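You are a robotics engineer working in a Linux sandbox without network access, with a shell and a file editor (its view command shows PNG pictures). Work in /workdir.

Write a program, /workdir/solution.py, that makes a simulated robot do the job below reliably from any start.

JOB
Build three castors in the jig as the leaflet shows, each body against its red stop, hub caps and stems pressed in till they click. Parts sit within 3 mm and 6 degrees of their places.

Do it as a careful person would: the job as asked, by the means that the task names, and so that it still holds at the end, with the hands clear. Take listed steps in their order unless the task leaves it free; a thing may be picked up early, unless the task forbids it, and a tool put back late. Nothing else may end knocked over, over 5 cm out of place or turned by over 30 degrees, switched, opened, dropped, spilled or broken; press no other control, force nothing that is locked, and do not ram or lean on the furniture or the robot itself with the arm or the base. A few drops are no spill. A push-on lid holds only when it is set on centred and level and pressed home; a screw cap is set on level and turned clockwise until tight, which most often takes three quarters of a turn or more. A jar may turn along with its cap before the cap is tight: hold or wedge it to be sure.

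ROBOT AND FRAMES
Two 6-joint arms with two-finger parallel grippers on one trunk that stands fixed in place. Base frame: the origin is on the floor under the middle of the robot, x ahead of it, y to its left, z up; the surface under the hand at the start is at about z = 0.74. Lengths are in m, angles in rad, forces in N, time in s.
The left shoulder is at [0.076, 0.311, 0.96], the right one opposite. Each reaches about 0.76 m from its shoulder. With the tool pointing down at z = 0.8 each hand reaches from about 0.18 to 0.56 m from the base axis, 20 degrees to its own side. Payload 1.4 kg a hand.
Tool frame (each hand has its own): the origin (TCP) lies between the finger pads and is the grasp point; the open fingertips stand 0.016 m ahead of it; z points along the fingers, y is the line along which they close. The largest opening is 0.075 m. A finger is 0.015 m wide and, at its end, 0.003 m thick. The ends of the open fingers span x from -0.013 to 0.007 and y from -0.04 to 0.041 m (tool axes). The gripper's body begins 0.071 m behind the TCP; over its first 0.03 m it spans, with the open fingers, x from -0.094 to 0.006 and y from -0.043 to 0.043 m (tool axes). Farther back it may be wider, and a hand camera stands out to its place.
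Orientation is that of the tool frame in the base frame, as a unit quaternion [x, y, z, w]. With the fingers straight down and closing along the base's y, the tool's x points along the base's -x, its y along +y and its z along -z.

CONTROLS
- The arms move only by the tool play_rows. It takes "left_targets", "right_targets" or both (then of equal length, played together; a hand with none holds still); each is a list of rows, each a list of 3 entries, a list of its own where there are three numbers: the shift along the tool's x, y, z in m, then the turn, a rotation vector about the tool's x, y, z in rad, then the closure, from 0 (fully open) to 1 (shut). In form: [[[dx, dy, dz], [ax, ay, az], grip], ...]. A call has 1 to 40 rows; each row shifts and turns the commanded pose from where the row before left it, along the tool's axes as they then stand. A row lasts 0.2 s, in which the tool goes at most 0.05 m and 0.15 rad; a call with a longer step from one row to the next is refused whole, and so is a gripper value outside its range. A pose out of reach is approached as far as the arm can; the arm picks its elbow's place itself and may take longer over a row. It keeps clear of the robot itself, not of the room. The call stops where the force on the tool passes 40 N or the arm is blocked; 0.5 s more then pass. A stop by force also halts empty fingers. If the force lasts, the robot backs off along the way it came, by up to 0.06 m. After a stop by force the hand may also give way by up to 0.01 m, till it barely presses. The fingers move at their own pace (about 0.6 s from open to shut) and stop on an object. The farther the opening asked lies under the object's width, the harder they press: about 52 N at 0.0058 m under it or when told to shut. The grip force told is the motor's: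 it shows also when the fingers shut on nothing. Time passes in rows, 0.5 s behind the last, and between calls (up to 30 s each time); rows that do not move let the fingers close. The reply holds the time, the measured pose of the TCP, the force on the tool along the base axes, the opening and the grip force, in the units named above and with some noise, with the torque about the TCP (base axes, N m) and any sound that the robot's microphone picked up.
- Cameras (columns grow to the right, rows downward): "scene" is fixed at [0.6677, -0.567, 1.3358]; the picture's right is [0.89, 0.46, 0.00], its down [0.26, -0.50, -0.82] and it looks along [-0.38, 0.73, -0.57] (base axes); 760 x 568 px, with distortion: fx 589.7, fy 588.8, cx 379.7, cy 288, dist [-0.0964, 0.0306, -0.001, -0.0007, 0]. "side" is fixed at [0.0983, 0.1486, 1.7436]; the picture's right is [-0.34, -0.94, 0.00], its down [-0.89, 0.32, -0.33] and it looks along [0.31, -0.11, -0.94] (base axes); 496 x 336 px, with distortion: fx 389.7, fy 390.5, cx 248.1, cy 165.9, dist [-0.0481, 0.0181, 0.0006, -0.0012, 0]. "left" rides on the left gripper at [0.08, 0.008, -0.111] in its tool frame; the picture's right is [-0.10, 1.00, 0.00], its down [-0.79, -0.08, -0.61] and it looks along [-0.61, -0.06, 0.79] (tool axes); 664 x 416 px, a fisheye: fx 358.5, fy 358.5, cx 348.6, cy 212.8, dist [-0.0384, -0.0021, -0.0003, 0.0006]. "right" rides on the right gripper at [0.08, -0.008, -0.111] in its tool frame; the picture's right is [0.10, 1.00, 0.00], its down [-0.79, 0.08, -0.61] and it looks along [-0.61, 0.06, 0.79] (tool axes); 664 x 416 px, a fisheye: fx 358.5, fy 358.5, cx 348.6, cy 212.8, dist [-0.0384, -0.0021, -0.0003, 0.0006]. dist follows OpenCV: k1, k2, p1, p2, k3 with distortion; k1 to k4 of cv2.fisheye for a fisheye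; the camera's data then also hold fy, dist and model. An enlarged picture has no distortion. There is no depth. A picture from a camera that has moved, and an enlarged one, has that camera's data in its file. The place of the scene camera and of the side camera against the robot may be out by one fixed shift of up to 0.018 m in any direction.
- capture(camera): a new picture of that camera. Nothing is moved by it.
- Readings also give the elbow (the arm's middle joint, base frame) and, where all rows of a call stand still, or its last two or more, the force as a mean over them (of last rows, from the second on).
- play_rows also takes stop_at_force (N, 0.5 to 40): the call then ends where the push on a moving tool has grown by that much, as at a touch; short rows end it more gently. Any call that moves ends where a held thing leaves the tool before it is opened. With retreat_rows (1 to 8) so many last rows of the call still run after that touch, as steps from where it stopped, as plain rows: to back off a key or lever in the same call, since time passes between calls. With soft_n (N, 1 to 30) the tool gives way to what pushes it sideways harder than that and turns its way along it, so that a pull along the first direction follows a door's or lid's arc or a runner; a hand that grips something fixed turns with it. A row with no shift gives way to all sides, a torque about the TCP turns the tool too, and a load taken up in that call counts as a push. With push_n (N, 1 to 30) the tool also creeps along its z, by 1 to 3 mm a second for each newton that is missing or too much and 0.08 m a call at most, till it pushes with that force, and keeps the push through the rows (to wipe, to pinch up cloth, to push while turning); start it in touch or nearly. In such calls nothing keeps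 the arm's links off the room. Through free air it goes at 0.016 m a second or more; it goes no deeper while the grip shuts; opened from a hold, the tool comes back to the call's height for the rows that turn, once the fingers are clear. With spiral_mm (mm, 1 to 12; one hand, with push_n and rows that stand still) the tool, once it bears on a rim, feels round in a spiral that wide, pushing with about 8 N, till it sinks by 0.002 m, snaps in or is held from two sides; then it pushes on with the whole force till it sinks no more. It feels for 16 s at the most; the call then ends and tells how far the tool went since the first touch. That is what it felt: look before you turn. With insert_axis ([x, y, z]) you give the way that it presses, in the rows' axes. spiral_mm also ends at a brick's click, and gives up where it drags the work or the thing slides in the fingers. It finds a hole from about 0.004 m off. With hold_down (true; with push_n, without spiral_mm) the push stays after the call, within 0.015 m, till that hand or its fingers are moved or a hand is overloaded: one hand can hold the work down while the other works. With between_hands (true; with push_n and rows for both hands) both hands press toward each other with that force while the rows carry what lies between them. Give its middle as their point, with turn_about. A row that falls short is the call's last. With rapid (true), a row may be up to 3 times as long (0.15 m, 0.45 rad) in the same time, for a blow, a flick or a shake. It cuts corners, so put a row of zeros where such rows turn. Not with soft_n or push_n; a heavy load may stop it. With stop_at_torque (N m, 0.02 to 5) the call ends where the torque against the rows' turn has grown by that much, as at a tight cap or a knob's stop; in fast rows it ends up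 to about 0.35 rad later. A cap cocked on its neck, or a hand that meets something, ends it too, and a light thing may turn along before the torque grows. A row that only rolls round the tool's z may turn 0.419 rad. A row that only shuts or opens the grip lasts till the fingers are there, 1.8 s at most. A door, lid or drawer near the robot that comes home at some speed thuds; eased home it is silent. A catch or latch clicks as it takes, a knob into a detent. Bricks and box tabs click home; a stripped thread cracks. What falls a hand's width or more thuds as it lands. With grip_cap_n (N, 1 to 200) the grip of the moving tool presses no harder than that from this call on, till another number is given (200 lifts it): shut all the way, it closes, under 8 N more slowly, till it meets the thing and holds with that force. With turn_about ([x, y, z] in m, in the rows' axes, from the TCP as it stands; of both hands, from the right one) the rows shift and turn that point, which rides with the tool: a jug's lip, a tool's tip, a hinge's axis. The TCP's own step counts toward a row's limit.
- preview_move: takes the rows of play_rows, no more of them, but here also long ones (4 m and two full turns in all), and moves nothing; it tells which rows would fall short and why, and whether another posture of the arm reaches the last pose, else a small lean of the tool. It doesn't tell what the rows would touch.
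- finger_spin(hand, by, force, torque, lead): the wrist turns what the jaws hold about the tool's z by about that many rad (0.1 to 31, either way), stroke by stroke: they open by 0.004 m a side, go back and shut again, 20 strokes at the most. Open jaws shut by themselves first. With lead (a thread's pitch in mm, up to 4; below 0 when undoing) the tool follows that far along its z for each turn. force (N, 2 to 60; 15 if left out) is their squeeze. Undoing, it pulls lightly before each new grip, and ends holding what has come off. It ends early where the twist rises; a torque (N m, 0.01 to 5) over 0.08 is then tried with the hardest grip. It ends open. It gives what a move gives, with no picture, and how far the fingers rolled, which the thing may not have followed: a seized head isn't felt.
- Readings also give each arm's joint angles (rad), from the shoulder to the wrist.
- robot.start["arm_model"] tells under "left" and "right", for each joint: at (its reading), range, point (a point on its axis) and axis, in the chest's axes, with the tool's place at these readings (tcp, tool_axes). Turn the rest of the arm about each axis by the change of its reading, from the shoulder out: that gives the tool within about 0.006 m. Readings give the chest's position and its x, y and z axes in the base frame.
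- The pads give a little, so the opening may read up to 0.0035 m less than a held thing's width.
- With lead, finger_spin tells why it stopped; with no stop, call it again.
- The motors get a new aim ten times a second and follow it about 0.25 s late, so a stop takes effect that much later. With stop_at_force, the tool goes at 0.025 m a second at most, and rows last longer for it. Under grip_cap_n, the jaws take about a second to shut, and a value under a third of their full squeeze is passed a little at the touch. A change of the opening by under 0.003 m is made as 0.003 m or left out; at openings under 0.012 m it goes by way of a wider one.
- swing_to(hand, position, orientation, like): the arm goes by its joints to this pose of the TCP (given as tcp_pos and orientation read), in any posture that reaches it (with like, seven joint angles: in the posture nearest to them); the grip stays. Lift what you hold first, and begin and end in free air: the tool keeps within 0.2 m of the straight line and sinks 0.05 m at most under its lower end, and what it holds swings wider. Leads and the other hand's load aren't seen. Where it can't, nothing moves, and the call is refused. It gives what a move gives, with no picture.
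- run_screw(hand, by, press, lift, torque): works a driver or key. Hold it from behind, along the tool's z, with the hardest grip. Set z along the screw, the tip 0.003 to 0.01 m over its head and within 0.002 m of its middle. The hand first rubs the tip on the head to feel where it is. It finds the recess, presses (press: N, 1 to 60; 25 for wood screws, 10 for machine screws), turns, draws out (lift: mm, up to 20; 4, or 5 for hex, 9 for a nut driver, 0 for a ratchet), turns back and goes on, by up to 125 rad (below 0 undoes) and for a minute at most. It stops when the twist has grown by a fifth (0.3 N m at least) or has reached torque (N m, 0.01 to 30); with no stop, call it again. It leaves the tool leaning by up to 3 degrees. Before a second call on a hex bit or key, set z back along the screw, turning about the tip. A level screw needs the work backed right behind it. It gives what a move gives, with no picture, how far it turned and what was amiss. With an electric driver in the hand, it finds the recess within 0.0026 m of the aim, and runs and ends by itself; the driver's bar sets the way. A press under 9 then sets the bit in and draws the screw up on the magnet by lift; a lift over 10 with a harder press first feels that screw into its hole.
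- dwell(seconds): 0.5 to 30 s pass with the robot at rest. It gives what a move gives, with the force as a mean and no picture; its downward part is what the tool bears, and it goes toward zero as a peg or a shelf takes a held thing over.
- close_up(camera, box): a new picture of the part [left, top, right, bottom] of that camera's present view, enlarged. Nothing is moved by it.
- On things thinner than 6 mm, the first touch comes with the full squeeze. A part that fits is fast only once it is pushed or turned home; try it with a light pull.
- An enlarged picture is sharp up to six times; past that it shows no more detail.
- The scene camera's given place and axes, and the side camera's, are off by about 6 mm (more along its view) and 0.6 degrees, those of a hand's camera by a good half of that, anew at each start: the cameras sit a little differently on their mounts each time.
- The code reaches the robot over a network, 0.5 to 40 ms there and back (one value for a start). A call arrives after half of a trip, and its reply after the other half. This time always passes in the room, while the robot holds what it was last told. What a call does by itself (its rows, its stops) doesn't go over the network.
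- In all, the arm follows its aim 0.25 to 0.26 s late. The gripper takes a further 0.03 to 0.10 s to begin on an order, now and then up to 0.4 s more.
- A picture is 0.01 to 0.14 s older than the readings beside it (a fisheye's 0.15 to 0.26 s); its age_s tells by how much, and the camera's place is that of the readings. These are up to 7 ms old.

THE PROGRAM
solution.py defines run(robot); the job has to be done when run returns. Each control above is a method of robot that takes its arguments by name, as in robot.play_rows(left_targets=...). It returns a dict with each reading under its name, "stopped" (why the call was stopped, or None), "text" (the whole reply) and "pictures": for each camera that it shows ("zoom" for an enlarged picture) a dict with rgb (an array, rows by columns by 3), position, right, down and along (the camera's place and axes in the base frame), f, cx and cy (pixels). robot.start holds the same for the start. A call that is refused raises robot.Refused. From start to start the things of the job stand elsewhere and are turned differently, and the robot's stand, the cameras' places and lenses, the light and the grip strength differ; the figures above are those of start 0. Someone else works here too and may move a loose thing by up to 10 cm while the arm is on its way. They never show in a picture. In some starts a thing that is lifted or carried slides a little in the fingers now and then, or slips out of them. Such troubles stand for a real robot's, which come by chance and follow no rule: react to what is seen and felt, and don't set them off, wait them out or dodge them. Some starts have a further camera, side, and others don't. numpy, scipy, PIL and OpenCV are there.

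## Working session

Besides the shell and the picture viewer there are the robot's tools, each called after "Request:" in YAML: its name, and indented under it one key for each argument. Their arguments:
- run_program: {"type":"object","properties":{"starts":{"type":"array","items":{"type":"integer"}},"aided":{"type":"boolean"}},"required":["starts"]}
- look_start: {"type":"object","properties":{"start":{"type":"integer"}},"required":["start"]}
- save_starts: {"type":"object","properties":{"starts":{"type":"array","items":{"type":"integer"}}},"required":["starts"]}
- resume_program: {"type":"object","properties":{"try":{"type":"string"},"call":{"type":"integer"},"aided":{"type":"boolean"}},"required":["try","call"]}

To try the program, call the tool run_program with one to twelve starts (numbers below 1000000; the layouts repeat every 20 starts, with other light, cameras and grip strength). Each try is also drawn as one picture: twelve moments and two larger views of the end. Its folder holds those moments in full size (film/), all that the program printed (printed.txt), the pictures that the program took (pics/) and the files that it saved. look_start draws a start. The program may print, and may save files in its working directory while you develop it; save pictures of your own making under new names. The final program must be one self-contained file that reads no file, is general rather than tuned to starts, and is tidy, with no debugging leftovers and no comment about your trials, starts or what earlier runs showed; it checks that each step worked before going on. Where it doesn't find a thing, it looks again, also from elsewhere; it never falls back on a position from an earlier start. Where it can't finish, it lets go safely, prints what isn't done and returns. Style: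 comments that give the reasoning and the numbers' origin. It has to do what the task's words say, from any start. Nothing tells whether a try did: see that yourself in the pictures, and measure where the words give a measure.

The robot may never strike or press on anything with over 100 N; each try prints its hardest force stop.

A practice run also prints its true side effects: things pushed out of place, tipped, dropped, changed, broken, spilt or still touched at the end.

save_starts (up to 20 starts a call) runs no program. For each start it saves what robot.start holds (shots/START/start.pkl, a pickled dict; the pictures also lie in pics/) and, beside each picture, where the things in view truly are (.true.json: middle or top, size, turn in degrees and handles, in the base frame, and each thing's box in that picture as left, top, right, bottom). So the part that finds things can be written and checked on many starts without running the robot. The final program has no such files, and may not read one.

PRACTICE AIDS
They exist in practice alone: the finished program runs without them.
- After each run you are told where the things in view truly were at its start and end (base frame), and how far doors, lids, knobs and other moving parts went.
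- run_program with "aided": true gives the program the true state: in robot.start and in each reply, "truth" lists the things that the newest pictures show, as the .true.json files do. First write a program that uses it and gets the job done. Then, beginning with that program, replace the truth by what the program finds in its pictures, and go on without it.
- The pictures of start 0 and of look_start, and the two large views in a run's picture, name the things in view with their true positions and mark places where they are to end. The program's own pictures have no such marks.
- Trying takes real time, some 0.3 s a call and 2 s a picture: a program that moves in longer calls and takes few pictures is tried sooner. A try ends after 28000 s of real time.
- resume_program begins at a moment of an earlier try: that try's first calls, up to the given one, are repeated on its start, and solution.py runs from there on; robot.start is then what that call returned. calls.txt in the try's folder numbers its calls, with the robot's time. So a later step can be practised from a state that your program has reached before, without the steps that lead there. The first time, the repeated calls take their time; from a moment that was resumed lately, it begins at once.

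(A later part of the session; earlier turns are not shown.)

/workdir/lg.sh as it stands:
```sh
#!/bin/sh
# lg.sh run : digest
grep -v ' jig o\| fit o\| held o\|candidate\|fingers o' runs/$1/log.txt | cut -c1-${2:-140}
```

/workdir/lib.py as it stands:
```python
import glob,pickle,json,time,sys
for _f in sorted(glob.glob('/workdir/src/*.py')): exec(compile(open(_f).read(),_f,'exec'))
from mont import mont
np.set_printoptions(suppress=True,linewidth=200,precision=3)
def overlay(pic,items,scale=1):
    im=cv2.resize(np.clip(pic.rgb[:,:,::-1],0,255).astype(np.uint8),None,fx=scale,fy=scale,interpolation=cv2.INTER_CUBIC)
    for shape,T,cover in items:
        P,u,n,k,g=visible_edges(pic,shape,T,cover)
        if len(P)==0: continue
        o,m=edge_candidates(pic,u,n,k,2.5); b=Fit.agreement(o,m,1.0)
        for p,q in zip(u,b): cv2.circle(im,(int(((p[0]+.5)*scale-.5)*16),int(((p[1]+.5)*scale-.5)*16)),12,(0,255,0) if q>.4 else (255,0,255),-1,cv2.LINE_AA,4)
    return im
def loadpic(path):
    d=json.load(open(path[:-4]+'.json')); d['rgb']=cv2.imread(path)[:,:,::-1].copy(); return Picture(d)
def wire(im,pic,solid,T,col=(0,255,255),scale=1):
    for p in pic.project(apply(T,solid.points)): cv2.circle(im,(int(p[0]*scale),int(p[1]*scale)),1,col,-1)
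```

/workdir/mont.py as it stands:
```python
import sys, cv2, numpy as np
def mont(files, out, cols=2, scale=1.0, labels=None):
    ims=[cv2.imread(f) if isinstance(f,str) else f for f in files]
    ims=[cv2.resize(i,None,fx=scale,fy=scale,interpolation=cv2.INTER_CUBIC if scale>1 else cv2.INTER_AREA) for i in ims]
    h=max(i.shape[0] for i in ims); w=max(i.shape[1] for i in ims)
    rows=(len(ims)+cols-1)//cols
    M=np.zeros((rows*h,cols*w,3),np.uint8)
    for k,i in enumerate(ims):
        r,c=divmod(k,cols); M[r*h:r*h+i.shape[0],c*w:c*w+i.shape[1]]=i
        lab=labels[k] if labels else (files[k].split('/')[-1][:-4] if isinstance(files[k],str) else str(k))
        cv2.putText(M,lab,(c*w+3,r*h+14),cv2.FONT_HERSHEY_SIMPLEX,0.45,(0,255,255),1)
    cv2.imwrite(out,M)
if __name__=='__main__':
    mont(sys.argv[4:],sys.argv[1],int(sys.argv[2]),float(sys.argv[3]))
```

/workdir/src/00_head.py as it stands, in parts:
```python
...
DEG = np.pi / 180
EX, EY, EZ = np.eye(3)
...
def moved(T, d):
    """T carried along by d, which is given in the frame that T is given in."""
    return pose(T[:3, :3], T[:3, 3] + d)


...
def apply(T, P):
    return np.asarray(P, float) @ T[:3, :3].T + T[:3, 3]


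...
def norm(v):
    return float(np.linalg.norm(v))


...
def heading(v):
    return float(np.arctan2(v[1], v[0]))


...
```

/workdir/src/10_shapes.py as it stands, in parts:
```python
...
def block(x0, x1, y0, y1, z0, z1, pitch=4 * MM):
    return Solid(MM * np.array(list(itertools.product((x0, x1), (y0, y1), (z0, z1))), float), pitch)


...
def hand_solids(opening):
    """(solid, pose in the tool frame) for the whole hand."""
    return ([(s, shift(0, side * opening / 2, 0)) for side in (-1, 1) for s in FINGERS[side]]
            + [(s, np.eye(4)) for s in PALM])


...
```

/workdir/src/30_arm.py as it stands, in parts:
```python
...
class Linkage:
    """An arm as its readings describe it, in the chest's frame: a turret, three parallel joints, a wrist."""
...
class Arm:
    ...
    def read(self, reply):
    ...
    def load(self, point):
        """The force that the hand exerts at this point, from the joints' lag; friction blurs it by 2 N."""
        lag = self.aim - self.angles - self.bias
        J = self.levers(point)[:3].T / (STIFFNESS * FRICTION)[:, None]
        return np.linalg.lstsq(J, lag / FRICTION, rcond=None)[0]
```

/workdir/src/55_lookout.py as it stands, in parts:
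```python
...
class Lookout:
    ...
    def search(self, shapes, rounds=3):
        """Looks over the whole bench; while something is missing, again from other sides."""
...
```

```bash
cd /workdir && cat > body2.py <<'E'
exec(open('/workdir/lib.py').read())
import re,collections
out,model,chest=pickle.load(open('runs/024_start22/prev.pkl','rb'))
L=Linkage(model['left']); why=collections.Counter(); data=[]
for n,(path,text) in enumerate(out):
    m=re.search(r'\(row (\d+): ([^;]*); short by ([\d.]+) m and ([\d.]+)',text)
    if not m: why['ok']+=1; data.append((n,chest@path[-1],False,0)); continue
    k=int(m[1]); why[(m[2],k<=2)]+=1
    if 'body' in m[2]: data.append((n,chest@path[k-1],True,float(m[3]) if k>1 else -1))
if __name__=='__main__':
  print(why)
  rows=[]
  for n,T,hit,short in data:
    if n<170:
        c=apply(T,(0.08,0.008,-0.111)); rows.append((c[2],np.degrees(np.arctan2(T[0,2],-T[2,2])),c[0],c[1],T[0,3],T[2,3],hit,short))
  for r in sorted(rows)[::2]: print('cam z %.3f tilt %3.0f x %.3f y %.2f | tcp %.3f %.3f'%r[:6],r[6:])
E
python3 body2.py
```

```text
Counter({("the arm would meet the robot's body", False): 180, 'ok': 150})
cam z 0.789 tilt  41 x 0.184 y 0.23 | tcp 0.315 0.758 (True, 0.005)
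cam z 0.792 tilt  44 x 0.182 y 0.15 | tcp 0.316 0.767 (True, 0.006)
cam z 0.805 tilt  41 x 0.182 y 0.32 | tcp 0.316 0.775 (True, 0.005)
cam z 0.809 tilt  35 x 0.184 y 0.35 | tcp 0.314 0.765 (True, 0.003)
cam z 0.817 tilt  47 x 0.183 y 0.24 | tcp 0.318 0.799 (True, 0.005)
cam z 0.821 tilt  40 x 0.186 y 0.31 | tcp 0.318 0.787 (True, 0.003)
cam z 0.823 tilt  47 x 0.184 y 0.16 | tcp 0.320 0.804 (True, 0.005)
cam z 0.824 tilt  36 x 0.184 y 0.27 | tcp 0.314 0.780 (True, 0.005)
cam z 0.825 tilt  40 x 0.186 y 0.33 | tcp 0.317 0.791 (True, 0.003)
cam z 0.828 tilt  32 x 0.185 y 0.03 | tcp 0.311 0.776 (True, 0.004)
cam z 0.829 tilt  46 x 0.184 y 0.02 | tcp 0.318 0.811 (True, 0.006)
cam z 0.832 tilt  40 x 0.184 y 0.40 | tcp 0.315 0.800 (True, 0.005)
cam z 0.835 tilt  22 x 0.186 y 0.26 | tcp 0.301 0.763 (True, 0.004)
cam z 0.837 tilt  28 x 0.184 y 0.27 | tcp 0.307 0.777 (True, 0.004)
cam z 0.842 tilt  16 x 0.186 y 0.33 | tcp 0.293 0.758 (True, 0.003)
cam z 0.843 tilt  28 x 0.185 y 0.36 | tcp 0.306 0.783 (True, 0.004)
cam z 0.847 tilt  16 x 0.186 y 0.39 | tcp 0.294 0.763 (True, 0.004)
cam z 0.849 tilt  23 x 0.184 y 0.18 | tcp 0.299 0.778 (True, 0.006)
cam z 0.852 tilt  28 x 0.185 y 0.30 | tcp 0.307 0.793 (True, 0.005)
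cam z 0.854 tilt  44 x 0.186 y 0.35 | tcp 0.320 0.830 (True, 0.004)
cam z 0.857 tilt  34 x 0.185 y 0.34 | tcp 0.313 0.809 (True, 0.004)
cam z 0.857 tilt  35 x 0.183 y 0.31 | tcp 0.313 0.812 (True, 0.006)
cam z 0.857 tilt  12 x 0.174 y 0.31 | tcp 0.275 0.765 (True, 0.005)
cam z 0.859 tilt  38 x 0.182 y 0.38 | tcp 0.314 0.821 (True, 0.005)
cam z 0.859 tilt  35 x 0.186 y 0.19 | tcp 0.314 0.814 (True, 0.005)
cam z 0.861 tilt  24 x 0.175 y 0.36 | tcp 0.293 0.791 (True, 0.004)
cam z 0.864 tilt  44 x 0.185 y 0.17 | tcp 0.320 0.839 (True, 0.004)
cam z 0.865 tilt  34 x 0.172 y 0.23 | tcp 0.300 0.817 (True, 0.003)
cam z 0.865 tilt  28 x 0.167 y 0.29 | tcp 0.288 0.804 (True, 0.005)
cam z 0.870 tilt  15 x 0.134 y 0.05 | tcp 0.240 0.783 (False, 0)
cam z 0.870 tilt   9 x 0.131 y 0.30 | tcp 0.229 0.774 (False, 0)
cam z 0.871 tilt  22 x 0.136 y 0.28 | tcp 0.251 0.797 (False, 0)
cam z 0.875 tilt  23 x 0.136 y 0.20 | tcp 0.253 0.804 (False, 0)
cam z 0.876 tilt  16 x 0.135 y 0.03 | tcp 0.243 0.792 (False, 0)
cam z 0.877 tilt  30 x 0.141 y 0.38 | tcp 0.265 0.822 (False, 0)
cam z 0.877 tilt  16 x 0.134 y 0.27 | tcp 0.241 0.792 (False, 0)
cam z 0.878 tilt  22 x 0.137 y 0.13 | tcp 0.252 0.804 (False, 0)
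cam z 0.882 tilt -10 x 0.130 y 0.40 | tcp 0.188 0.759 (False, 0)
cam z 0.883 tilt  28 x 0.140 y 0.30 | tcp 0.261 0.822 (False, 0)
cam z 0.884 tilt  -8 x 0.128 y 0.37 | tcp 0.192 0.763 (False, 0)
cam z 0.886 tilt  30 x 0.139 y 0.05 | tcp 0.264 0.830 (False, 0)
cam z 0.887 tilt   4 x 0.129 y 0.13 | tcp 0.216 0.782 (False, 0)
cam z 0.888 tilt  11 x 0.134 y 0.42 | tcp 0.234 0.795 (False, 0)
cam z 0.890 tilt   8 x 0.131 y 0.23 | tcp 0.226 0.792 (False, 0)
cam z 0.890 tilt  -8 x 0.130 y 0.38 | tcp 0.193 0.770 (False, 0)
cam z 0.891 tilt  -8 x 0.128 y 0.38 | tcp 0.191 0.770 (False, 0)
cam z 0.892 tilt   2 x 0.128 y 0.10 | tcp 0.212 0.783 (False, 0)
cam z 0.894 tilt  32 x 0.138 y 0.10 | tcp 0.265 0.841 (False, 0)
cam z 0.894 tilt  -2 x 0.127 y 0.21 | tcp 0.204 0.781 (False, 0)
cam z 0.897 tilt   4 x 0.129 y 0.28 | tcp 0.217 0.791 (False, 0)
cam z 0.899 tilt  19 x 0.137 y 0.24 | tcp 0.249 0.822 (False, 0)
cam z 0.900 tilt  27 x 0.138 y 0.00 | tcp 0.260 0.838 (False, 0)
cam z 0.900 tilt  27 x 0.138 y 0.01 | tcp 0.259 0.837 (False, 0)
cam z 0.901 tilt   2 x 0.128 y 0.32 | tcp 0.211 0.792 (False, 0)
cam z 0.902 tilt  23 x 0.139 y 0.29 | tcp 0.254 0.831 (False, 0)
cam z 0.904 tilt   3 x 0.128 y 0.06 | tcp 0.213 0.797 (False, 0)
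cam z 0.905 tilt  39 x 0.139 y 0.24 | tcp 0.271 0.868 (False, 0)
cam z 0.907 tilt  13 x 0.134 y 0.36 | tcp 0.237 0.817 (False, 0)
cam z 0.910 tilt  13 x 0.134 y 0.34 | tcp 0.236 0.819 (False, 0)
cam z 0.912 tilt  32 x 0.138 y 0.33 | tcp 0.265 0.860 (False, 0)
cam z 0.915 tilt  33 x 0.139 y 0.26 | tcp 0.267 0.865 (False, 0)
cam z 0.918 tilt   9 x 0.131 y 0.15 | tcp 0.228 0.821 (False, 0)
cam z 0.921 tilt  -5 x 0.127 y 0.15 | tcp 0.196 0.803 (False, 0)
cam z 0.922 tilt  -4 x 0.139 y 0.31 | tcp 0.210 0.806 (True, 0.005)
cam z 0.923 tilt  25 x 0.139 y 0.17 | tcp 0.257 0.857 (False, 0)
cam z 0.925 tilt  16 x 0.135 y 0.20 | tcp 0.243 0.842 (False, 0)
cam z 0.928 tilt   3 x 0.134 y 0.34 | tcp 0.220 0.822 (True, 0.003)
cam z 0.931 tilt  12 x 0.135 y 0.04 | tcp 0.234 0.838 (False, 0)
cam z 0.934 tilt  16 x 0.134 y 0.35 | tcp 0.241 0.850 (False, 0)
cam z 0.935 tilt  17 x 0.134 y 0.22 | tcp 0.242 0.852 (False, 0)
cam z 0.936 tilt  -1 x 0.127 y 0.35 | tcp 0.206 0.824 (False, 0)
cam z 0.939 tilt   7 x 0.129 y 0.06 | tcp 0.222 0.838 (False, 0)
cam z 0.942 tilt  -5 x 0.138 y 0.33 | tcp 0.207 0.825 (True, 0.005)
cam z 0.945 tilt  19 x 0.135 y 0.36 | tcp 0.247 0.865 (False, 0)
cam z 0.945 tilt -11 x 0.130 y 0.13 | tcp 0.186 0.821 (False, 0)
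cam z 0.949 tilt  17 x 0.135 y 0.07 | tcp 0.244 0.866 (False, 0)
cam z 0.951 tilt   8 x 0.131 y 0.04 | tcp 0.224 0.851 (False, 0)
cam z 0.954 tilt   9 x 0.146 y 0.32 | tcp 0.243 0.857 (True, 0.004)
cam z 0.955 tilt  15 x 0.135 y 0.24 | tcp 0.242 0.869 (False, 0)
cam z 0.958 tilt   2 x 0.128 y 0.03 | tcp 0.213 0.851 (False, 0)
cam z 0.963 tilt -10 x 0.127 y 0.02 | tcp 0.186 0.839 (False, 0)
cam z 0.966 tilt   2 x 0.141 y 0.30 | tcp 0.225 0.859 (True, 0.005)
cam z 0.969 tilt  -7 x 0.129 y 0.22 | tcp 0.193 0.849 (False, 0)
cam z 0.973 tilt  -3 x 0.135 y 0.27 | tcp 0.208 0.858 (True, 0.003)
cam z 0.988 tilt -12 x 0.128 y 0.22 | tcp 0.184 0.863 (False, 0)
```

```bash
cd /workdir && cat > body3.py <<'E'
src=open('/workdir/body2.py').read().split("if __name__")[0]; exec(src)
def sd(P): 
    q=np.c_[P[:,0]-0.16,P[:,2]-0.84]; return np.linalg.norm(np.maximum(q,0),axis=1)+np.minimum(q.max(1),0)
SL=block(-300,160,-500,500,700,840,9)
rows=[]
for n,T,hit,short in data:
    T=moved(T,EX*short)
    cam=sd(apply(T,[(0.08,0.008,-0.111)]))[0]-0.029
    per=[sd(apply(T@P,s.points)).min() for s,P in hand_solids(0.015)]
    if hit and abs(cam)>0.005: rows.append((min(per),'cam %.0f'%(cam*1e3),np.argmin(per),(np.array(per)*1e3).round().astype(int),T[:3,3],T[:3,2].round(2),round(heading(-T[:3,0])/DEG),apply(T,(0.08,0.008,-0.111))))
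    if not hit and cam<0: print('free but',cam)
for r in sorted(rows,key=lambda r:r[0]): print('%.0f'%(r[0]*1e3),*r[1:])
E
python3 body3.py
```

```text
free but -0.00020256313000696982
free but -0.013488159727576419
-26 cam -16 9 [ 59  41  26  78  71  62  15  40  -5 -26] [0.239 0.339 0.785] [ 0.32 -0.47 -0.83] -56 [0.173 0.45  0.831]
-25 cam -22 9 [ 55  39  25  73  67  59  13  36   0 -25] [0.234 0.365 0.773] [ 0.27 -0.36 -0.89] -53 [0.167 0.467 0.836]
-3 cam 10 9 [57 41 30 79 75 70 15 30 15 -3] [0.235 0.091 0.759] [ 0.19 -0.53 -0.83] -70 [0.199 0.214 0.805]
3 cam 6 9 [146 131 118 139 120 105  96 118  33   3] [0.315 0.072 0.81 ] [ 0.53  0.18 -0.83] 18 [0.19  0.039 0.857]
4 cam 13 9 [54 39 39 75 71 71 38 69 33  4] [0.233 0.006 0.82 ] [ 0.21 -0.52 -0.83] -68 [0.192 0.128 0.867]
4 cam 15 9 [49 38 38 71 69 69 42 74 35  4] [0.227 0.049 0.829] [ 0.19 -0.58 -0.79] -72 [0.194 0.176 0.868]
4 cam 7 9 [145 128 114 147 131 118 106 126  35   4] [0.319 0.173 0.814] [ 0.57 -0.05 -0.82] -5 [0.191 0.192 0.859]
5 cam 8 9 [147 129 116 148 131 118 108 128  36   5] [0.321 0.366 0.841] [ 0.7  -0.04 -0.72] -4 [0.187 0.383 0.865]
7 cam 8 9 [151 134 120 150 132 118 110 129  37   7] [0.324 0.166 0.839] [ 0.69  0.04 -0.72] 3 [0.189 0.166 0.864]
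7 cam 8 9 [150 132 119 150 133 119 110 129  36   7] [0.323 0.079 0.848] [ 0.74 -0.   -0.68] 0 [0.187 0.087 0.864]
11 cam 7 9 [82 78 74 60 44 32 20 41 27 11] [0.238 0.373 0.792] [ 0.18  0.69 -0.7 ] 75 [0.196 0.244 0.812]
17 cam 28 6 [24 23 23 33 38 44 17 48 56 47] [0.196 0.318 0.772] [-0.16  0.11 -0.98] -35 [0.155 0.357 0.897]
18 cam 95 6 [ 90  81  69  68  47  29  18  23  88 105] [0.253 0.36  0.784] [ 0.05 -0.16 -0.99] 109 [0.264 0.301 0.907]
18 cam 33 6 [40 44 49 28 25 25 18 49 62 52] [0.201 0.145 0.777] [-0.15 -0.14 -0.98] 43 [0.155 0.113 0.902]
19 cam 14 6 [60 62 64 42 34 30 19 43 47 33] [0.218 0.251 0.764] [-0.04 -0.07 -1.  ] 59 [0.175 0.194 0.881]
21 cam 34 6 [36 31 29 50 54 58 21 50 63 51] [0.21  0.192 0.778] [-0.1   0.13 -0.99] -51 [0.178 0.244 0.9  ]
21 cam 63 3 [26 31 37 21 25 29 47 78 90 82] [0.192 0.262 0.808] [-0.17 -0.05 -0.98] 15 [0.133 0.255 0.932]
22 cam 20 6 [46 37 32 65 66 69 22 42 42 27] [0.222 0.03  0.758] [-0.03  0.06 -1.  ] -63 [0.196 0.098 0.874]
22 cam 61 3 [32 37 43 22 22 23 40 68 88 80] [0.195 0.218 0.806] [-0.16 -0.11 -0.98] 34 [0.143 0.193 0.93 ]
22 cam 22 9 [47 37 37 68 66 67 45 77 49 22] [0.225 0.343 0.826] [ 0.19 -0.45 -0.87] -67 [0.185 0.461 0.884]
23 cam 16 6 [77 77 76 54 42 34 23 42 41 26] [0.231 0.326 0.771] [ 0.05  0.32 -0.94] 81 [0.205 0.217 0.849]
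23 cam 25 6 [75 75 76 52 41 34 23 36 50 36] [0.227 0.339 0.755] [ 0.01  0.14 -0.99] 86 [0.212 0.245 0.854]
24 cam 47 6 [52 41 35 74 75 76 24 37 59 44] [0.227 0.244 0.757] [-0.    0.04 -1.  ] -85 [0.229 0.32  0.871]
24 cam 85 6 [59 45 35 82 80 77 24 35 83 84] [0.237 0.02  0.786] [ 0.02  0.16 -0.99] -95 [0.251 0.079 0.908]
25 cam 54 6 [52 41 35 75 75 76 25 46 67 51] [0.227 0.016 0.777] [-0.   -0.14 -0.99] -90 [0.235 0.111 0.875]
25 cam 68 6 [54 42 35 77 77 77 25 43 78 69] [0.23  0.021 0.781] [ 0.    0.05 -1.  ] -92 [0.24  0.095 0.896]
26 cam 47 2 [29 26 26 39 44 48 29 60 76 66] [0.201 0.372 0.792] [-0.14  0.11 -0.98] -40 [0.161 0.416 0.916]
26 cam 62 4 [42 44 49 29 26 29 49 77 94 83] [0.203 0.174 0.816] [-0.04 -0.03 -1.  ] 40 [0.14  0.132 0.931]
26 cam 56 6 [51 41 36 73 74 76 26 49 75 59] [0.227 0.258 0.779] [-0.01  0.08 -1.  ] -81 [0.224 0.329 0.896]
27 cam 55 6 [51 41 37 74 74 76 27 40 60 53] [0.227 0.221 0.776] [-0.04 -0.68 -0.73] -94 [0.244 0.355 0.803]
28 cam 29 5 [54 53 53 39 29 28 30 62 63 47] [0.215 0.123 0.798] [ 0.09  0.08 -0.99] 43 [0.141 0.066 0.898]
28 cam 98 0 [ 28  33  52  41  48  67  78 101 126 117] [0.201 0.116 0.846] [-0.09  0.1  -0.99] -50 [0.165 0.171 0.966]
29 cam 66 6 [44 37 37 65 66 72 29 49 68 63] [0.221 0.167 0.795] [-0.14 -0.72 -0.68] -101 [0.255 0.298 0.813]
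29 cam 94 0 [ 29  34  52  43  49  67  78 103 126 114] [0.202 0.198 0.847] [-0.04  0.05 -1.  ] -52 [0.163 0.261 0.963]
29 cam 19 9 [73 70 70 52 39 36 33 63 51 29] [0.23  0.207 0.8  ] [ 0.12  0.25 -0.96] 64 [0.175 0.114 0.885]
30 cam 55 6 [51 40 37 73 73 75 30 55 74 57] [0.227 0.271 0.788] [-0.    0.01 -1.  ] -79 [0.219 0.351 0.899]
30 cam 102 6 [65 47 38 86 81 75 30 53 91 98] [0.248 0.23  0.77 ] [-0.07 -0.21 -0.98] -109 [0.289 0.324 0.861]
31 cam 24 9 [71 69 70 49 37 37 42 73 56 31] [0.227 0.297 0.816] [ 0.13  0.35 -0.93] 70 [0.18  0.191 0.889]
31 cam 89 0 [ 31  37  56  44  50  68  83 109 123 108] [0.202 0.241 0.853] [ 0.05 -0.05 -1.  ] -46 [0.147 0.309 0.958]
31 cam 57 4 [50 50 56 33 31 37 59 87 90 72] [0.209 0.033 0.831] [ 0.12  0.13 -0.98] 48 [ 0.137 -0.034  0.926]
31 cam 41 9 [39 39 43 59 61 70 56 88 55 31] [0.211 0.116 0.849] [-0.   -0.68 -0.73] -90 [0.22  0.25  0.876]
32 cam 60 6 [68 70 72 47 38 36 32 55 85 75] [0.223 0.307 0.793] [-0.04 -0.2  -0.98] 78 [0.204 0.254 0.918]
32 cam 50 1 [36 32 35 54 54 57 54 83 84 66] [0.213 0.05  0.826] [ 0.12 -0.15 -0.98] -50 [0.156 0.132 0.919]
33 cam 85 3 [ 49  57  76  33  42  62  90 116 119 100] [0.203 0.373 0.862] [ 0.08  0.19 -0.98] 66 [0.154 0.284 0.954]
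33 cam 59 2 [40 33 33 55 59 63 36 63 87 74] [0.214 0.05  0.798] [-0.11  0.17 -0.98] -58 [0.191 0.101 0.923]
33 cam 53 2 [41 34 33 59 61 64 35 63 82 68] [0.216 0.187 0.797] [-0.06  0.1  -0.99] -58 [0.188 0.248 0.917]
34 cam 123 0 [ 34  51  74  47  64  87  99 123 149 142] [0.203 0.013 0.869] [-0.09  0.14 -0.99] -56 [0.176 0.068 0.992]
34 cam 42 6 [54 42 41 77 77 77 34 64 49 39] [0.229 0.131 0.822] [ 0.03 -0.74 -0.67] -87 [0.231 0.267 0.837]
34 cam 95 0 [ 34  35  48  51  55  70  72  95 123 111] [0.208 0.346 0.841] [-0.05  0.11 -0.99] -66 [0.188 0.41  0.96 ]
34 cam 75 6 [57 45 42 80 80 79 34 51 77 72] [0.236 0.28  0.767] [-0.07 -0.45 -0.89] -99 [0.264 0.4   0.829]
35 cam 92 0 [ 35  43  56  51  62  80  74 104 108  91] [0.209 0.198 0.852] [-0.15 -0.44 -0.88] -109 [0.256 0.312 0.913]
35 cam 57 4 [56 56 63 36 35 40 62 90 91 72] [0.213 0.276 0.834] [ 0.1   0.18 -0.98] 60 [0.155 0.192 0.926]
35 cam 112 3 [ 50  63  84  35  47  68  94 117 143 132] [0.206 0.365 0.863] [-0.03 -0.07 -1.  ] 66 [0.17  0.303 0.981]
35 cam 39 4 [64 64 65 44 35 35 48 77 72 52] [0.221 0.123 0.819] [ 0.11  0.23 -0.97] 65 [0.169 0.031 0.907]
35 cam 90 3 [ 51  59  77  35  43  61  88 114 124 107] [0.206 0.368 0.859] [ 0.05  0.12 -0.99] 67 [0.162 0.285 0.959]
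35 cam 118 1 [ 36  35  43  57  57  63  67  87 124 123] [0.217 0.114 0.843] [ 0.02  0.07 -1.  ] -106 [0.245 0.181 0.96 ]
35 cam 44 6 [53 41 39 75 75 75 35 64 65 42] [0.23  0.031 0.799] [ 0.05 -0.18 -0.98] -74 [0.21  0.129 0.893]
36 cam 102 3 [ 54  60  77  36  40  56  77 100 130 120] [0.208 0.364 0.85 ] [-0.02 -0.1  -1.  ] 78 [0.186 0.299 0.968]
36 cam 64 4 [59 59 66 38 36 41 61 88 98 82] [0.215 0.212 0.83 ] [ 0.04  0.09 -1.  ] 63 [0.166 0.135 0.933]
37 cam 46 4 [66 66 69 43 37 38 51 81 77 54] [0.22  0.225 0.824] [ 0.05  0.27 -0.96] 79 [0.191 0.121 0.908]
37 cam 100 4 [ 62  63  69  40  37  38  48  67 114 115] [0.215 0.395 0.836] [-0.   -0.19 -0.98] 89 [0.206 0.339 0.96 ]
37 cam 51 1 [41 37 39 62 62 67 57 86 80 58] [0.218 0.228 0.83 ] [ 0.09 -0.26 -0.96] -70 [0.189 0.332 0.914]
37 cam 73 3 [ 55  61  76  37  41  57  81 109 105  83] [0.208 0.388 0.855] [ 0.04  0.28 -0.96] 82 [0.186 0.281 0.939]
37 cam 67 1 [45 37 37 67 68 70 48 74 92 75] [0.221 0.356 0.814] [ 0.01 -0.03 -1.  ] -76 [0.209 0.439 0.922]
38 cam 90 0 [ 38  47  63  54  65  83  87 115 113  90] [0.207 0.247 0.863] [-0.04 -0.35 -0.94] -96 [0.228 0.359 0.938]
38 cam 125 0 [ 38  48  67  54  65  83  92 113 145 137] [0.206 0.096 0.867] [ 0.    0.06 -1.  ] -92 [0.217 0.169 0.983]
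38 cam 83 1 [ 39  38  43  61  61  71  55  83 100  84] [0.219 0.263 0.825] [-0.07 -0.3  -0.95] -103 [0.251 0.369 0.906]
38 cam 80 4 [ 64  63  69  42  38  42  55  81 108  93] [0.224 0.292 0.82 ] [-0.06  0.22 -0.97] 105 [0.243 0.191 0.91 ]
38 cam 54 0 [ 38  43  57  55  62  76  78 108  78  49] [0.207 0.106 0.863] [ 0.05 -0.56 -0.83] -85 [0.204 0.235 0.91 ]
38 cam 43 0 [38 39 48 58 59 70 68 98 68 39] [0.21  0.303 0.852] [ 0.09 -0.53 -0.84] -80 [0.196 0.43  0.902]
38 cam 78 4 [ 71  69  70  49  38  38  49  72 102  90] [0.232 0.302 0.805] [-0.07  0.23 -0.97] 106 [0.253 0.2   0.894]
39 cam 66 4 [66 66 72 44 39 39 51 77 96 78] [0.22  0.376 0.818] [-0.01  0.14 -0.99] 93 [0.217 0.281 0.917]
39 cam 109 1 [ 39  39  46  60  61  71  65  85 123 118] [0.214 0.272 0.843] [ 0.   0.1 -1. ] -92 [0.225 0.341 0.962]
39 cam 51 4 [64 64 72 41 39 39 41 70 77 64] [0.22  0.332 0.815] [-0.09  0.51 -0.86] 100 [0.234 0.207 0.869]
39 cam 88 1 [ 45  39  39  67  68  73  49  72 106  95] [0.22  0.043 0.82 ] [-0.    0.06 -1.  ] -89 [0.227 0.116 0.936]
40 cam 71 6 [51 41 40 73 74 75 40 64 92 77] [0.227 0.167 0.8  ] [-0.02  0.09 -1.  ] -80 [0.223 0.237 0.918]
43 cam 104 0 [ 43  54  74  45  56  76  99 128 137 125] [0.211 0.251 0.858] [-0.05  0.   -1.  ] -5 [0.138 0.266 0.973]
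44 cam 73 0 [ 44  46  54  46  48  57  73 104 105  93] [0.212 0.316 0.825] [-0.09  0.01 -1.  ] -5 [0.143 0.33  0.942]
48 cam 53 3 [48 51 53 48 50 52 64 94 86 74] [0.215 0.301 0.806] [-0.08 -0.   -1.  ] 1 [0.144 0.307 0.922]
50 cam 94 3 [ 51  57  73  50  56  72  95 125 127 114] [0.218 0.294 0.846] [-0.07 -0.   -1.  ] 1 [0.146 0.301 0.963]
53 cam 87 3 [ 57  60  73  53  55  68  88 118 121 108] [0.221 0.306 0.843] [-0.03 -0.01 -1.  ] 11 [0.144 0.299 0.956]
53 cam 104 3 [ 55  64  83  53  63  81 104 134 137 125] [0.22  0.277 0.86 ] [-0.02 -0.   -1.  ] 5 [0.142 0.277 0.973]
56 cam 59 1 [ 56  56  59  57  56  60  73 104  93  79] [0.223 0.329 0.822] [ 0.06 -0.   -1.  ] 0 [0.137 0.337 0.928]
60 cam 56 1 [ 62  60  62  63  62  64  74 105  90  74] [0.23  0.25  0.823] [ 0.11 -0.   -0.99] -3 [0.138 0.262 0.925]
62 cam 67 1 [ 62  62  67  64  64  70  82 113 101  84] [0.231 0.236 0.835] [ 0.12 -0.01 -0.99] -6 [0.139 0.253 0.936]
64 cam 97 0 [ 64  70  85  65  71  86 106 136 131 117] [0.23  0.286 0.859] [ 0.04 -0.   -1.  ] -3 [0.146 0.298 0.966]
68 cam 90 3 [ 78  81  94  68  70  81  99 130 124 106] [0.236 0.345 0.864] [ 0.15  0.1  -0.98] 33 [0.149 0.298 0.959]
68 cam 53 4 [ 73  72  73  70  68  69  78 108  87  69] [0.24  0.327 0.827] [ 0.18  0.02 -0.98] 7 [0.142 0.323 0.922]
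69 cam 57 4 [ 70  69  72  69  69  71  82 113  91  72] [0.238 0.255 0.833] [ 0.19  0.   -0.98] 1 [0.138 0.261 0.926]
69 cam 54 9 [ 74  73  74  73  71  72  82 112  88  69] [0.242 0.274 0.83 ] [ 0.2   0.01 -0.98] 3 [0.141 0.277 0.923]
83 cam 85 3 [ 83  85  94  83  84  93 109 139 119 101] [0.247 0.311 0.857] [ 0.16  0.01 -0.99] 2 [0.15  0.316 0.954]
```

```bash
cd /workdir && cp -r src src_v1 && cat ed.py && ./lg.sh 022_start25 150 | sed -n '/ways axle 2/,/DONE axle 2/p' | cut -c1-150; tail -12 src/10_shapes.py
```

```text
def edit(f,*pairs):
    s=open(f).read()
    for a,b in zip(pairs[::2],pairs[1::2]):
        assert s.count(a)==1,(s.count(a),a)
        s=s.replace(a,b)
    open(f,'w').write(s)
def between(f,a,b,new):
    s=open(f).read(); i=s.index(a); j=s.index(b,i) if b else len(s)
    open(f,'w').write(s[:i]+new+s[j:])
123 ways axle 2 [None]
123 detour 6.99 left [ -90.65 -327.52    1.67] [-153.15  -25.89    0.  ] -60.00 False
128 pick miss [ 0.36 -0.32 -1.17] [0.16 0.05 0.16]
130 pick miss [-0.25  0.52 -0.48] [0.26 0.22 0.03]
132 shut 0.01 30.30
137 set down -2.27 [ 0.24  0.23 -4.06]
140 ways axle 2 [(np.float64(3.8), 'left')]
145 pick miss [ 1.08 -1.05 -3.12] [ 0.06 -0.24  0.13]
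147 pick miss [-0.59  0.82 -2.53] [0.17 0.05 0.21]
149 pick miss [ 0.99 -0.4  -1.28] [0.05 0.03 0.3 ]
151 shut 0.01 30.40
158 line up ahead 0.64 miss [ 3.12 -1.07  0.  ] askew 1.64
160 line up ahead 0.77 miss [ 3.96 -2.39  0.  ] askew 2.26
162 line up ahead 1.49 miss [3.09 0.99 0.  ] askew 3.10
164 line up ahead 3.12 miss [2.47 0.86 0.  ] askew 3.41
166 line up ahead 4.95 miss [-0.65  0.2   0.  ] askew 3.63
166 TROUBLE Trouble('the way leads out of reach')
171 set down 11.03 [-1.38 -1.83 -5.72]
174 ways axle 2 [None]
174 detour 5.78 left [-129.11    1.85    9.95] [-153.15  -25.89    0.  ] -60.00 False
179 pick miss [-0.29  1.51 -0.83] [-0.09 -0.17 -0.36]
181 pick miss [-0.07  0.61 -0.53] [-0.06 -0.24  0.14]
183 shut 0.01 39.20
188 set down 0.34 [-0.01  0.39 -5.51]
191 ways axle 2 [(np.float64(3.8), 'left')]
196 pick miss [ 1.11 -1.74 -3.27] [-0.3  -0.39  0.14]
198 pick miss [-1.64  0.86 -2.61] [ 0.11 -0.04 -0.15]
200 pick miss [ 0.74  0.09 -1.25] [ 0.28 -0.05 -0.44]
202 shut 0.01 44.60
209 line up ahead 0.73 miss [2.43 1.11 0.  ] askew 1.61
211 line up ahead 1.08 miss [ 1.39 -0.18  0.  ] askew 1.32
213 line up ahead 3.67 miss [0.54 0.15 0.  ] askew 1.16
214 tried [0. 0. 0.] 0 2.71 [-1.19 -0.39  1.62]
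219 sitting axle 0.73 [-0.7  -0.71 -0.4 ] 0.48 0.01
219 DONE axle 2 438.80
    outline = [((5.7, 2.3, 14), (5.7, 6.9, -12), (1, 0, 0), (-0.5, 1, 0.2), 16),
               ((5.7, 8.3, -16), (5.7, 17.4, -38), (1, 0, 0), (-0.5, 1, 0.4), 12),
               ((5, 0.45, 15.8), (-5, 0.25, 15.8), (0, -1, 0), (0, 0, 1), 10),
               ((-7, 0, 14.5), (-28, 0.7, -8), (0, -1, 0), (-1, 0, 1), 20)]
    for side in (-1, 1):
        at, flip = EY * side * WIDEST / 2 / MM, np.array([1, side, 1])
        for a, b, face_a, face_b, n in outline:
            s.line(at + flip * a, at + flip * b, flip * face_a, flip * face_b, (DARK, ALWAYS), n=n, group=side)
    return s


OPEN_FINGERS = open_fingers_shape()
```

```bash
cd /workdir && python3 jl.py runs/022_start25 152 167; sed -n '/^15[4-9] /p;/^16[0-6] /p' runs/022_start25/log.txt | cut -c1-120; python3 ov.py runs/022_start25 3 460 $(grep '^1\(58\|62\|66\) ' runs/022_start25/log.txt | grep held | sed 's/.* o\([0-9]*\)_.*/\1/')
```

```text
152 l  8 da [  0.8 -91.6   6.1  75.2   0.6  -1.2] dq [  0.1 -58.3   4.1  58.1   0.3  -0.1] lag [ -0.9 -20.9  -0.6   9.4   1.4  -0.2]
153 l 40 da [588.8 -705.4 1108.5 -1971.7 183.5 605.8] dq [590.0 -735.2 1104.2 -1946.1 174.8 599.1] lag [ -2.1   8.8   3.8 -16.3  10.0   6.5]
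154 l  5 da [ -0.2  38.0  13.4 -51.2   0.0   0.1] dq [ -1.4  39.1  10.9 -50.4   1.8   0.0] lag [ -1.0   7.8   6.3 -17.0   8.3   6.5]
157 l 21 da [  5.1 111.6  15.9 -123.7  -2.1   2.5] dq [  5.1 108.8  16.3 -117.2   0.3   4.9] lag [ -1.0  10.6   5.9 -23.5   5.9   4.1]
159 l 18 da [-12.2  14.2  12.1 -45.7  13.4 -12.4] dq [-12.1  16.1  13.7 -45.1  16.9  -8.0] lag [ -1.2   8.7   4.2 -24.2   2.4  -0.3]
161 l 17 da [-13.6  26.8  19.1 -75.2  15.5   7.8] dq [-11.0  26.6  19.6 -74.6   9.0   5.0] lag [ -3.8   9.0   3.7 -24.7   8.9   2.5]
163 l 22 da [ -9.4  56.2  30.4 -137.1  16.1 -24.1] dq [ -9.9  58.2  33.0 -148.9  17.0 -19.0] lag [ -3.2   6.9   1.1 -12.9   8.0  -2.6]
165 l 27 da [-13.2  89.4  19.1 -182.1  21.0 -22.7] dq [-12.3  90.9  28.1 -185.0  18.3 -25.1] lag [ -4.1   5.5  -7.9 -10.0  10.7  -0.2]
167 l 40 da [220.9   5.7 -1257.4 2760.0 -716.7 172.4] dq [212.7   7.5 -1264.1 2746.1 -698.2 164.1] lag [  4.1   3.7  -1.2   3.9  -7.8   8.1]
155    jig o275_jig n 151 share 0.81 moved [-0.38  1.28 -0.3 ] [0.11 0.09 0.2 ]
156    jig o276_jig n 281 share 0.72 moved [-0.19  0.15  0.12] [ 0.07  0.07 -0.04]
156    held o277_axle n 148 share 0.79 moved [ 0.04  0.17 -0.74] [ 0.22 -0.53 -0.01]
158    jig o278_jig n 117 share 0.63 moved [-0.03  1.64  0.37] [0.07 0.27 0.21]
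158    held o279_axle n 83 share 0.70 moved [0.   0.04 0.15] [-0.06  1.16  0.04]
158 line up ahead 0.64 miss [ 3.12 -1.07  0.  ] askew 1.64
160    jig o280_jig n 117 share 0.60 moved [-0.29 -0.37  0.32] [-0.03  0.25 -0.08]
160    held o281_axle n 82 share 0.65 moved [-0.38  0.03  0.22] [ 0.08  1.49 -0.03]
160 line up ahead 0.77 miss [ 3.96 -2.39  0.  ] askew 2.26
162    jig o282_jig n 116 share 0.53 moved [-0.23 -0.38  0.59] [-0.13  0.16 -0.04]
162    held o283_axle n 80 share 0.58 moved [-0.71  0.01  0.35] [ 0.09  2.32 -0.05]
162 line up ahead 1.49 miss [3.09 0.99 0.  ] askew 3.10
164    jig o284_jig n 126 share 0.51 moved [ 0.18 -0.16  0.38] [ 0.02  0.12 -0.07]
164    held o285_axle n 66 share 0.63 moved [-1.84  0.03  0.43] [ 0.07  3.45 -0.04]
164 line up ahead 3.12 miss [2.47 0.86 0.  ] askew 3.41
166    jig o286_jig n 109 share 0.47 moved [ 0.19 -0.02  0.47] [ 0.11 -0.11  0.01]
166    held o287_axle n 66 share 0.71 moved [0.28 0.   1.69] [ 0.19  3.76 -0.15]
166 line up ahead 4.95 miss [-0.65  0.2   0.  ] askew 3.63
166 TROUBLE Trouble('the way leads out of reach')
```

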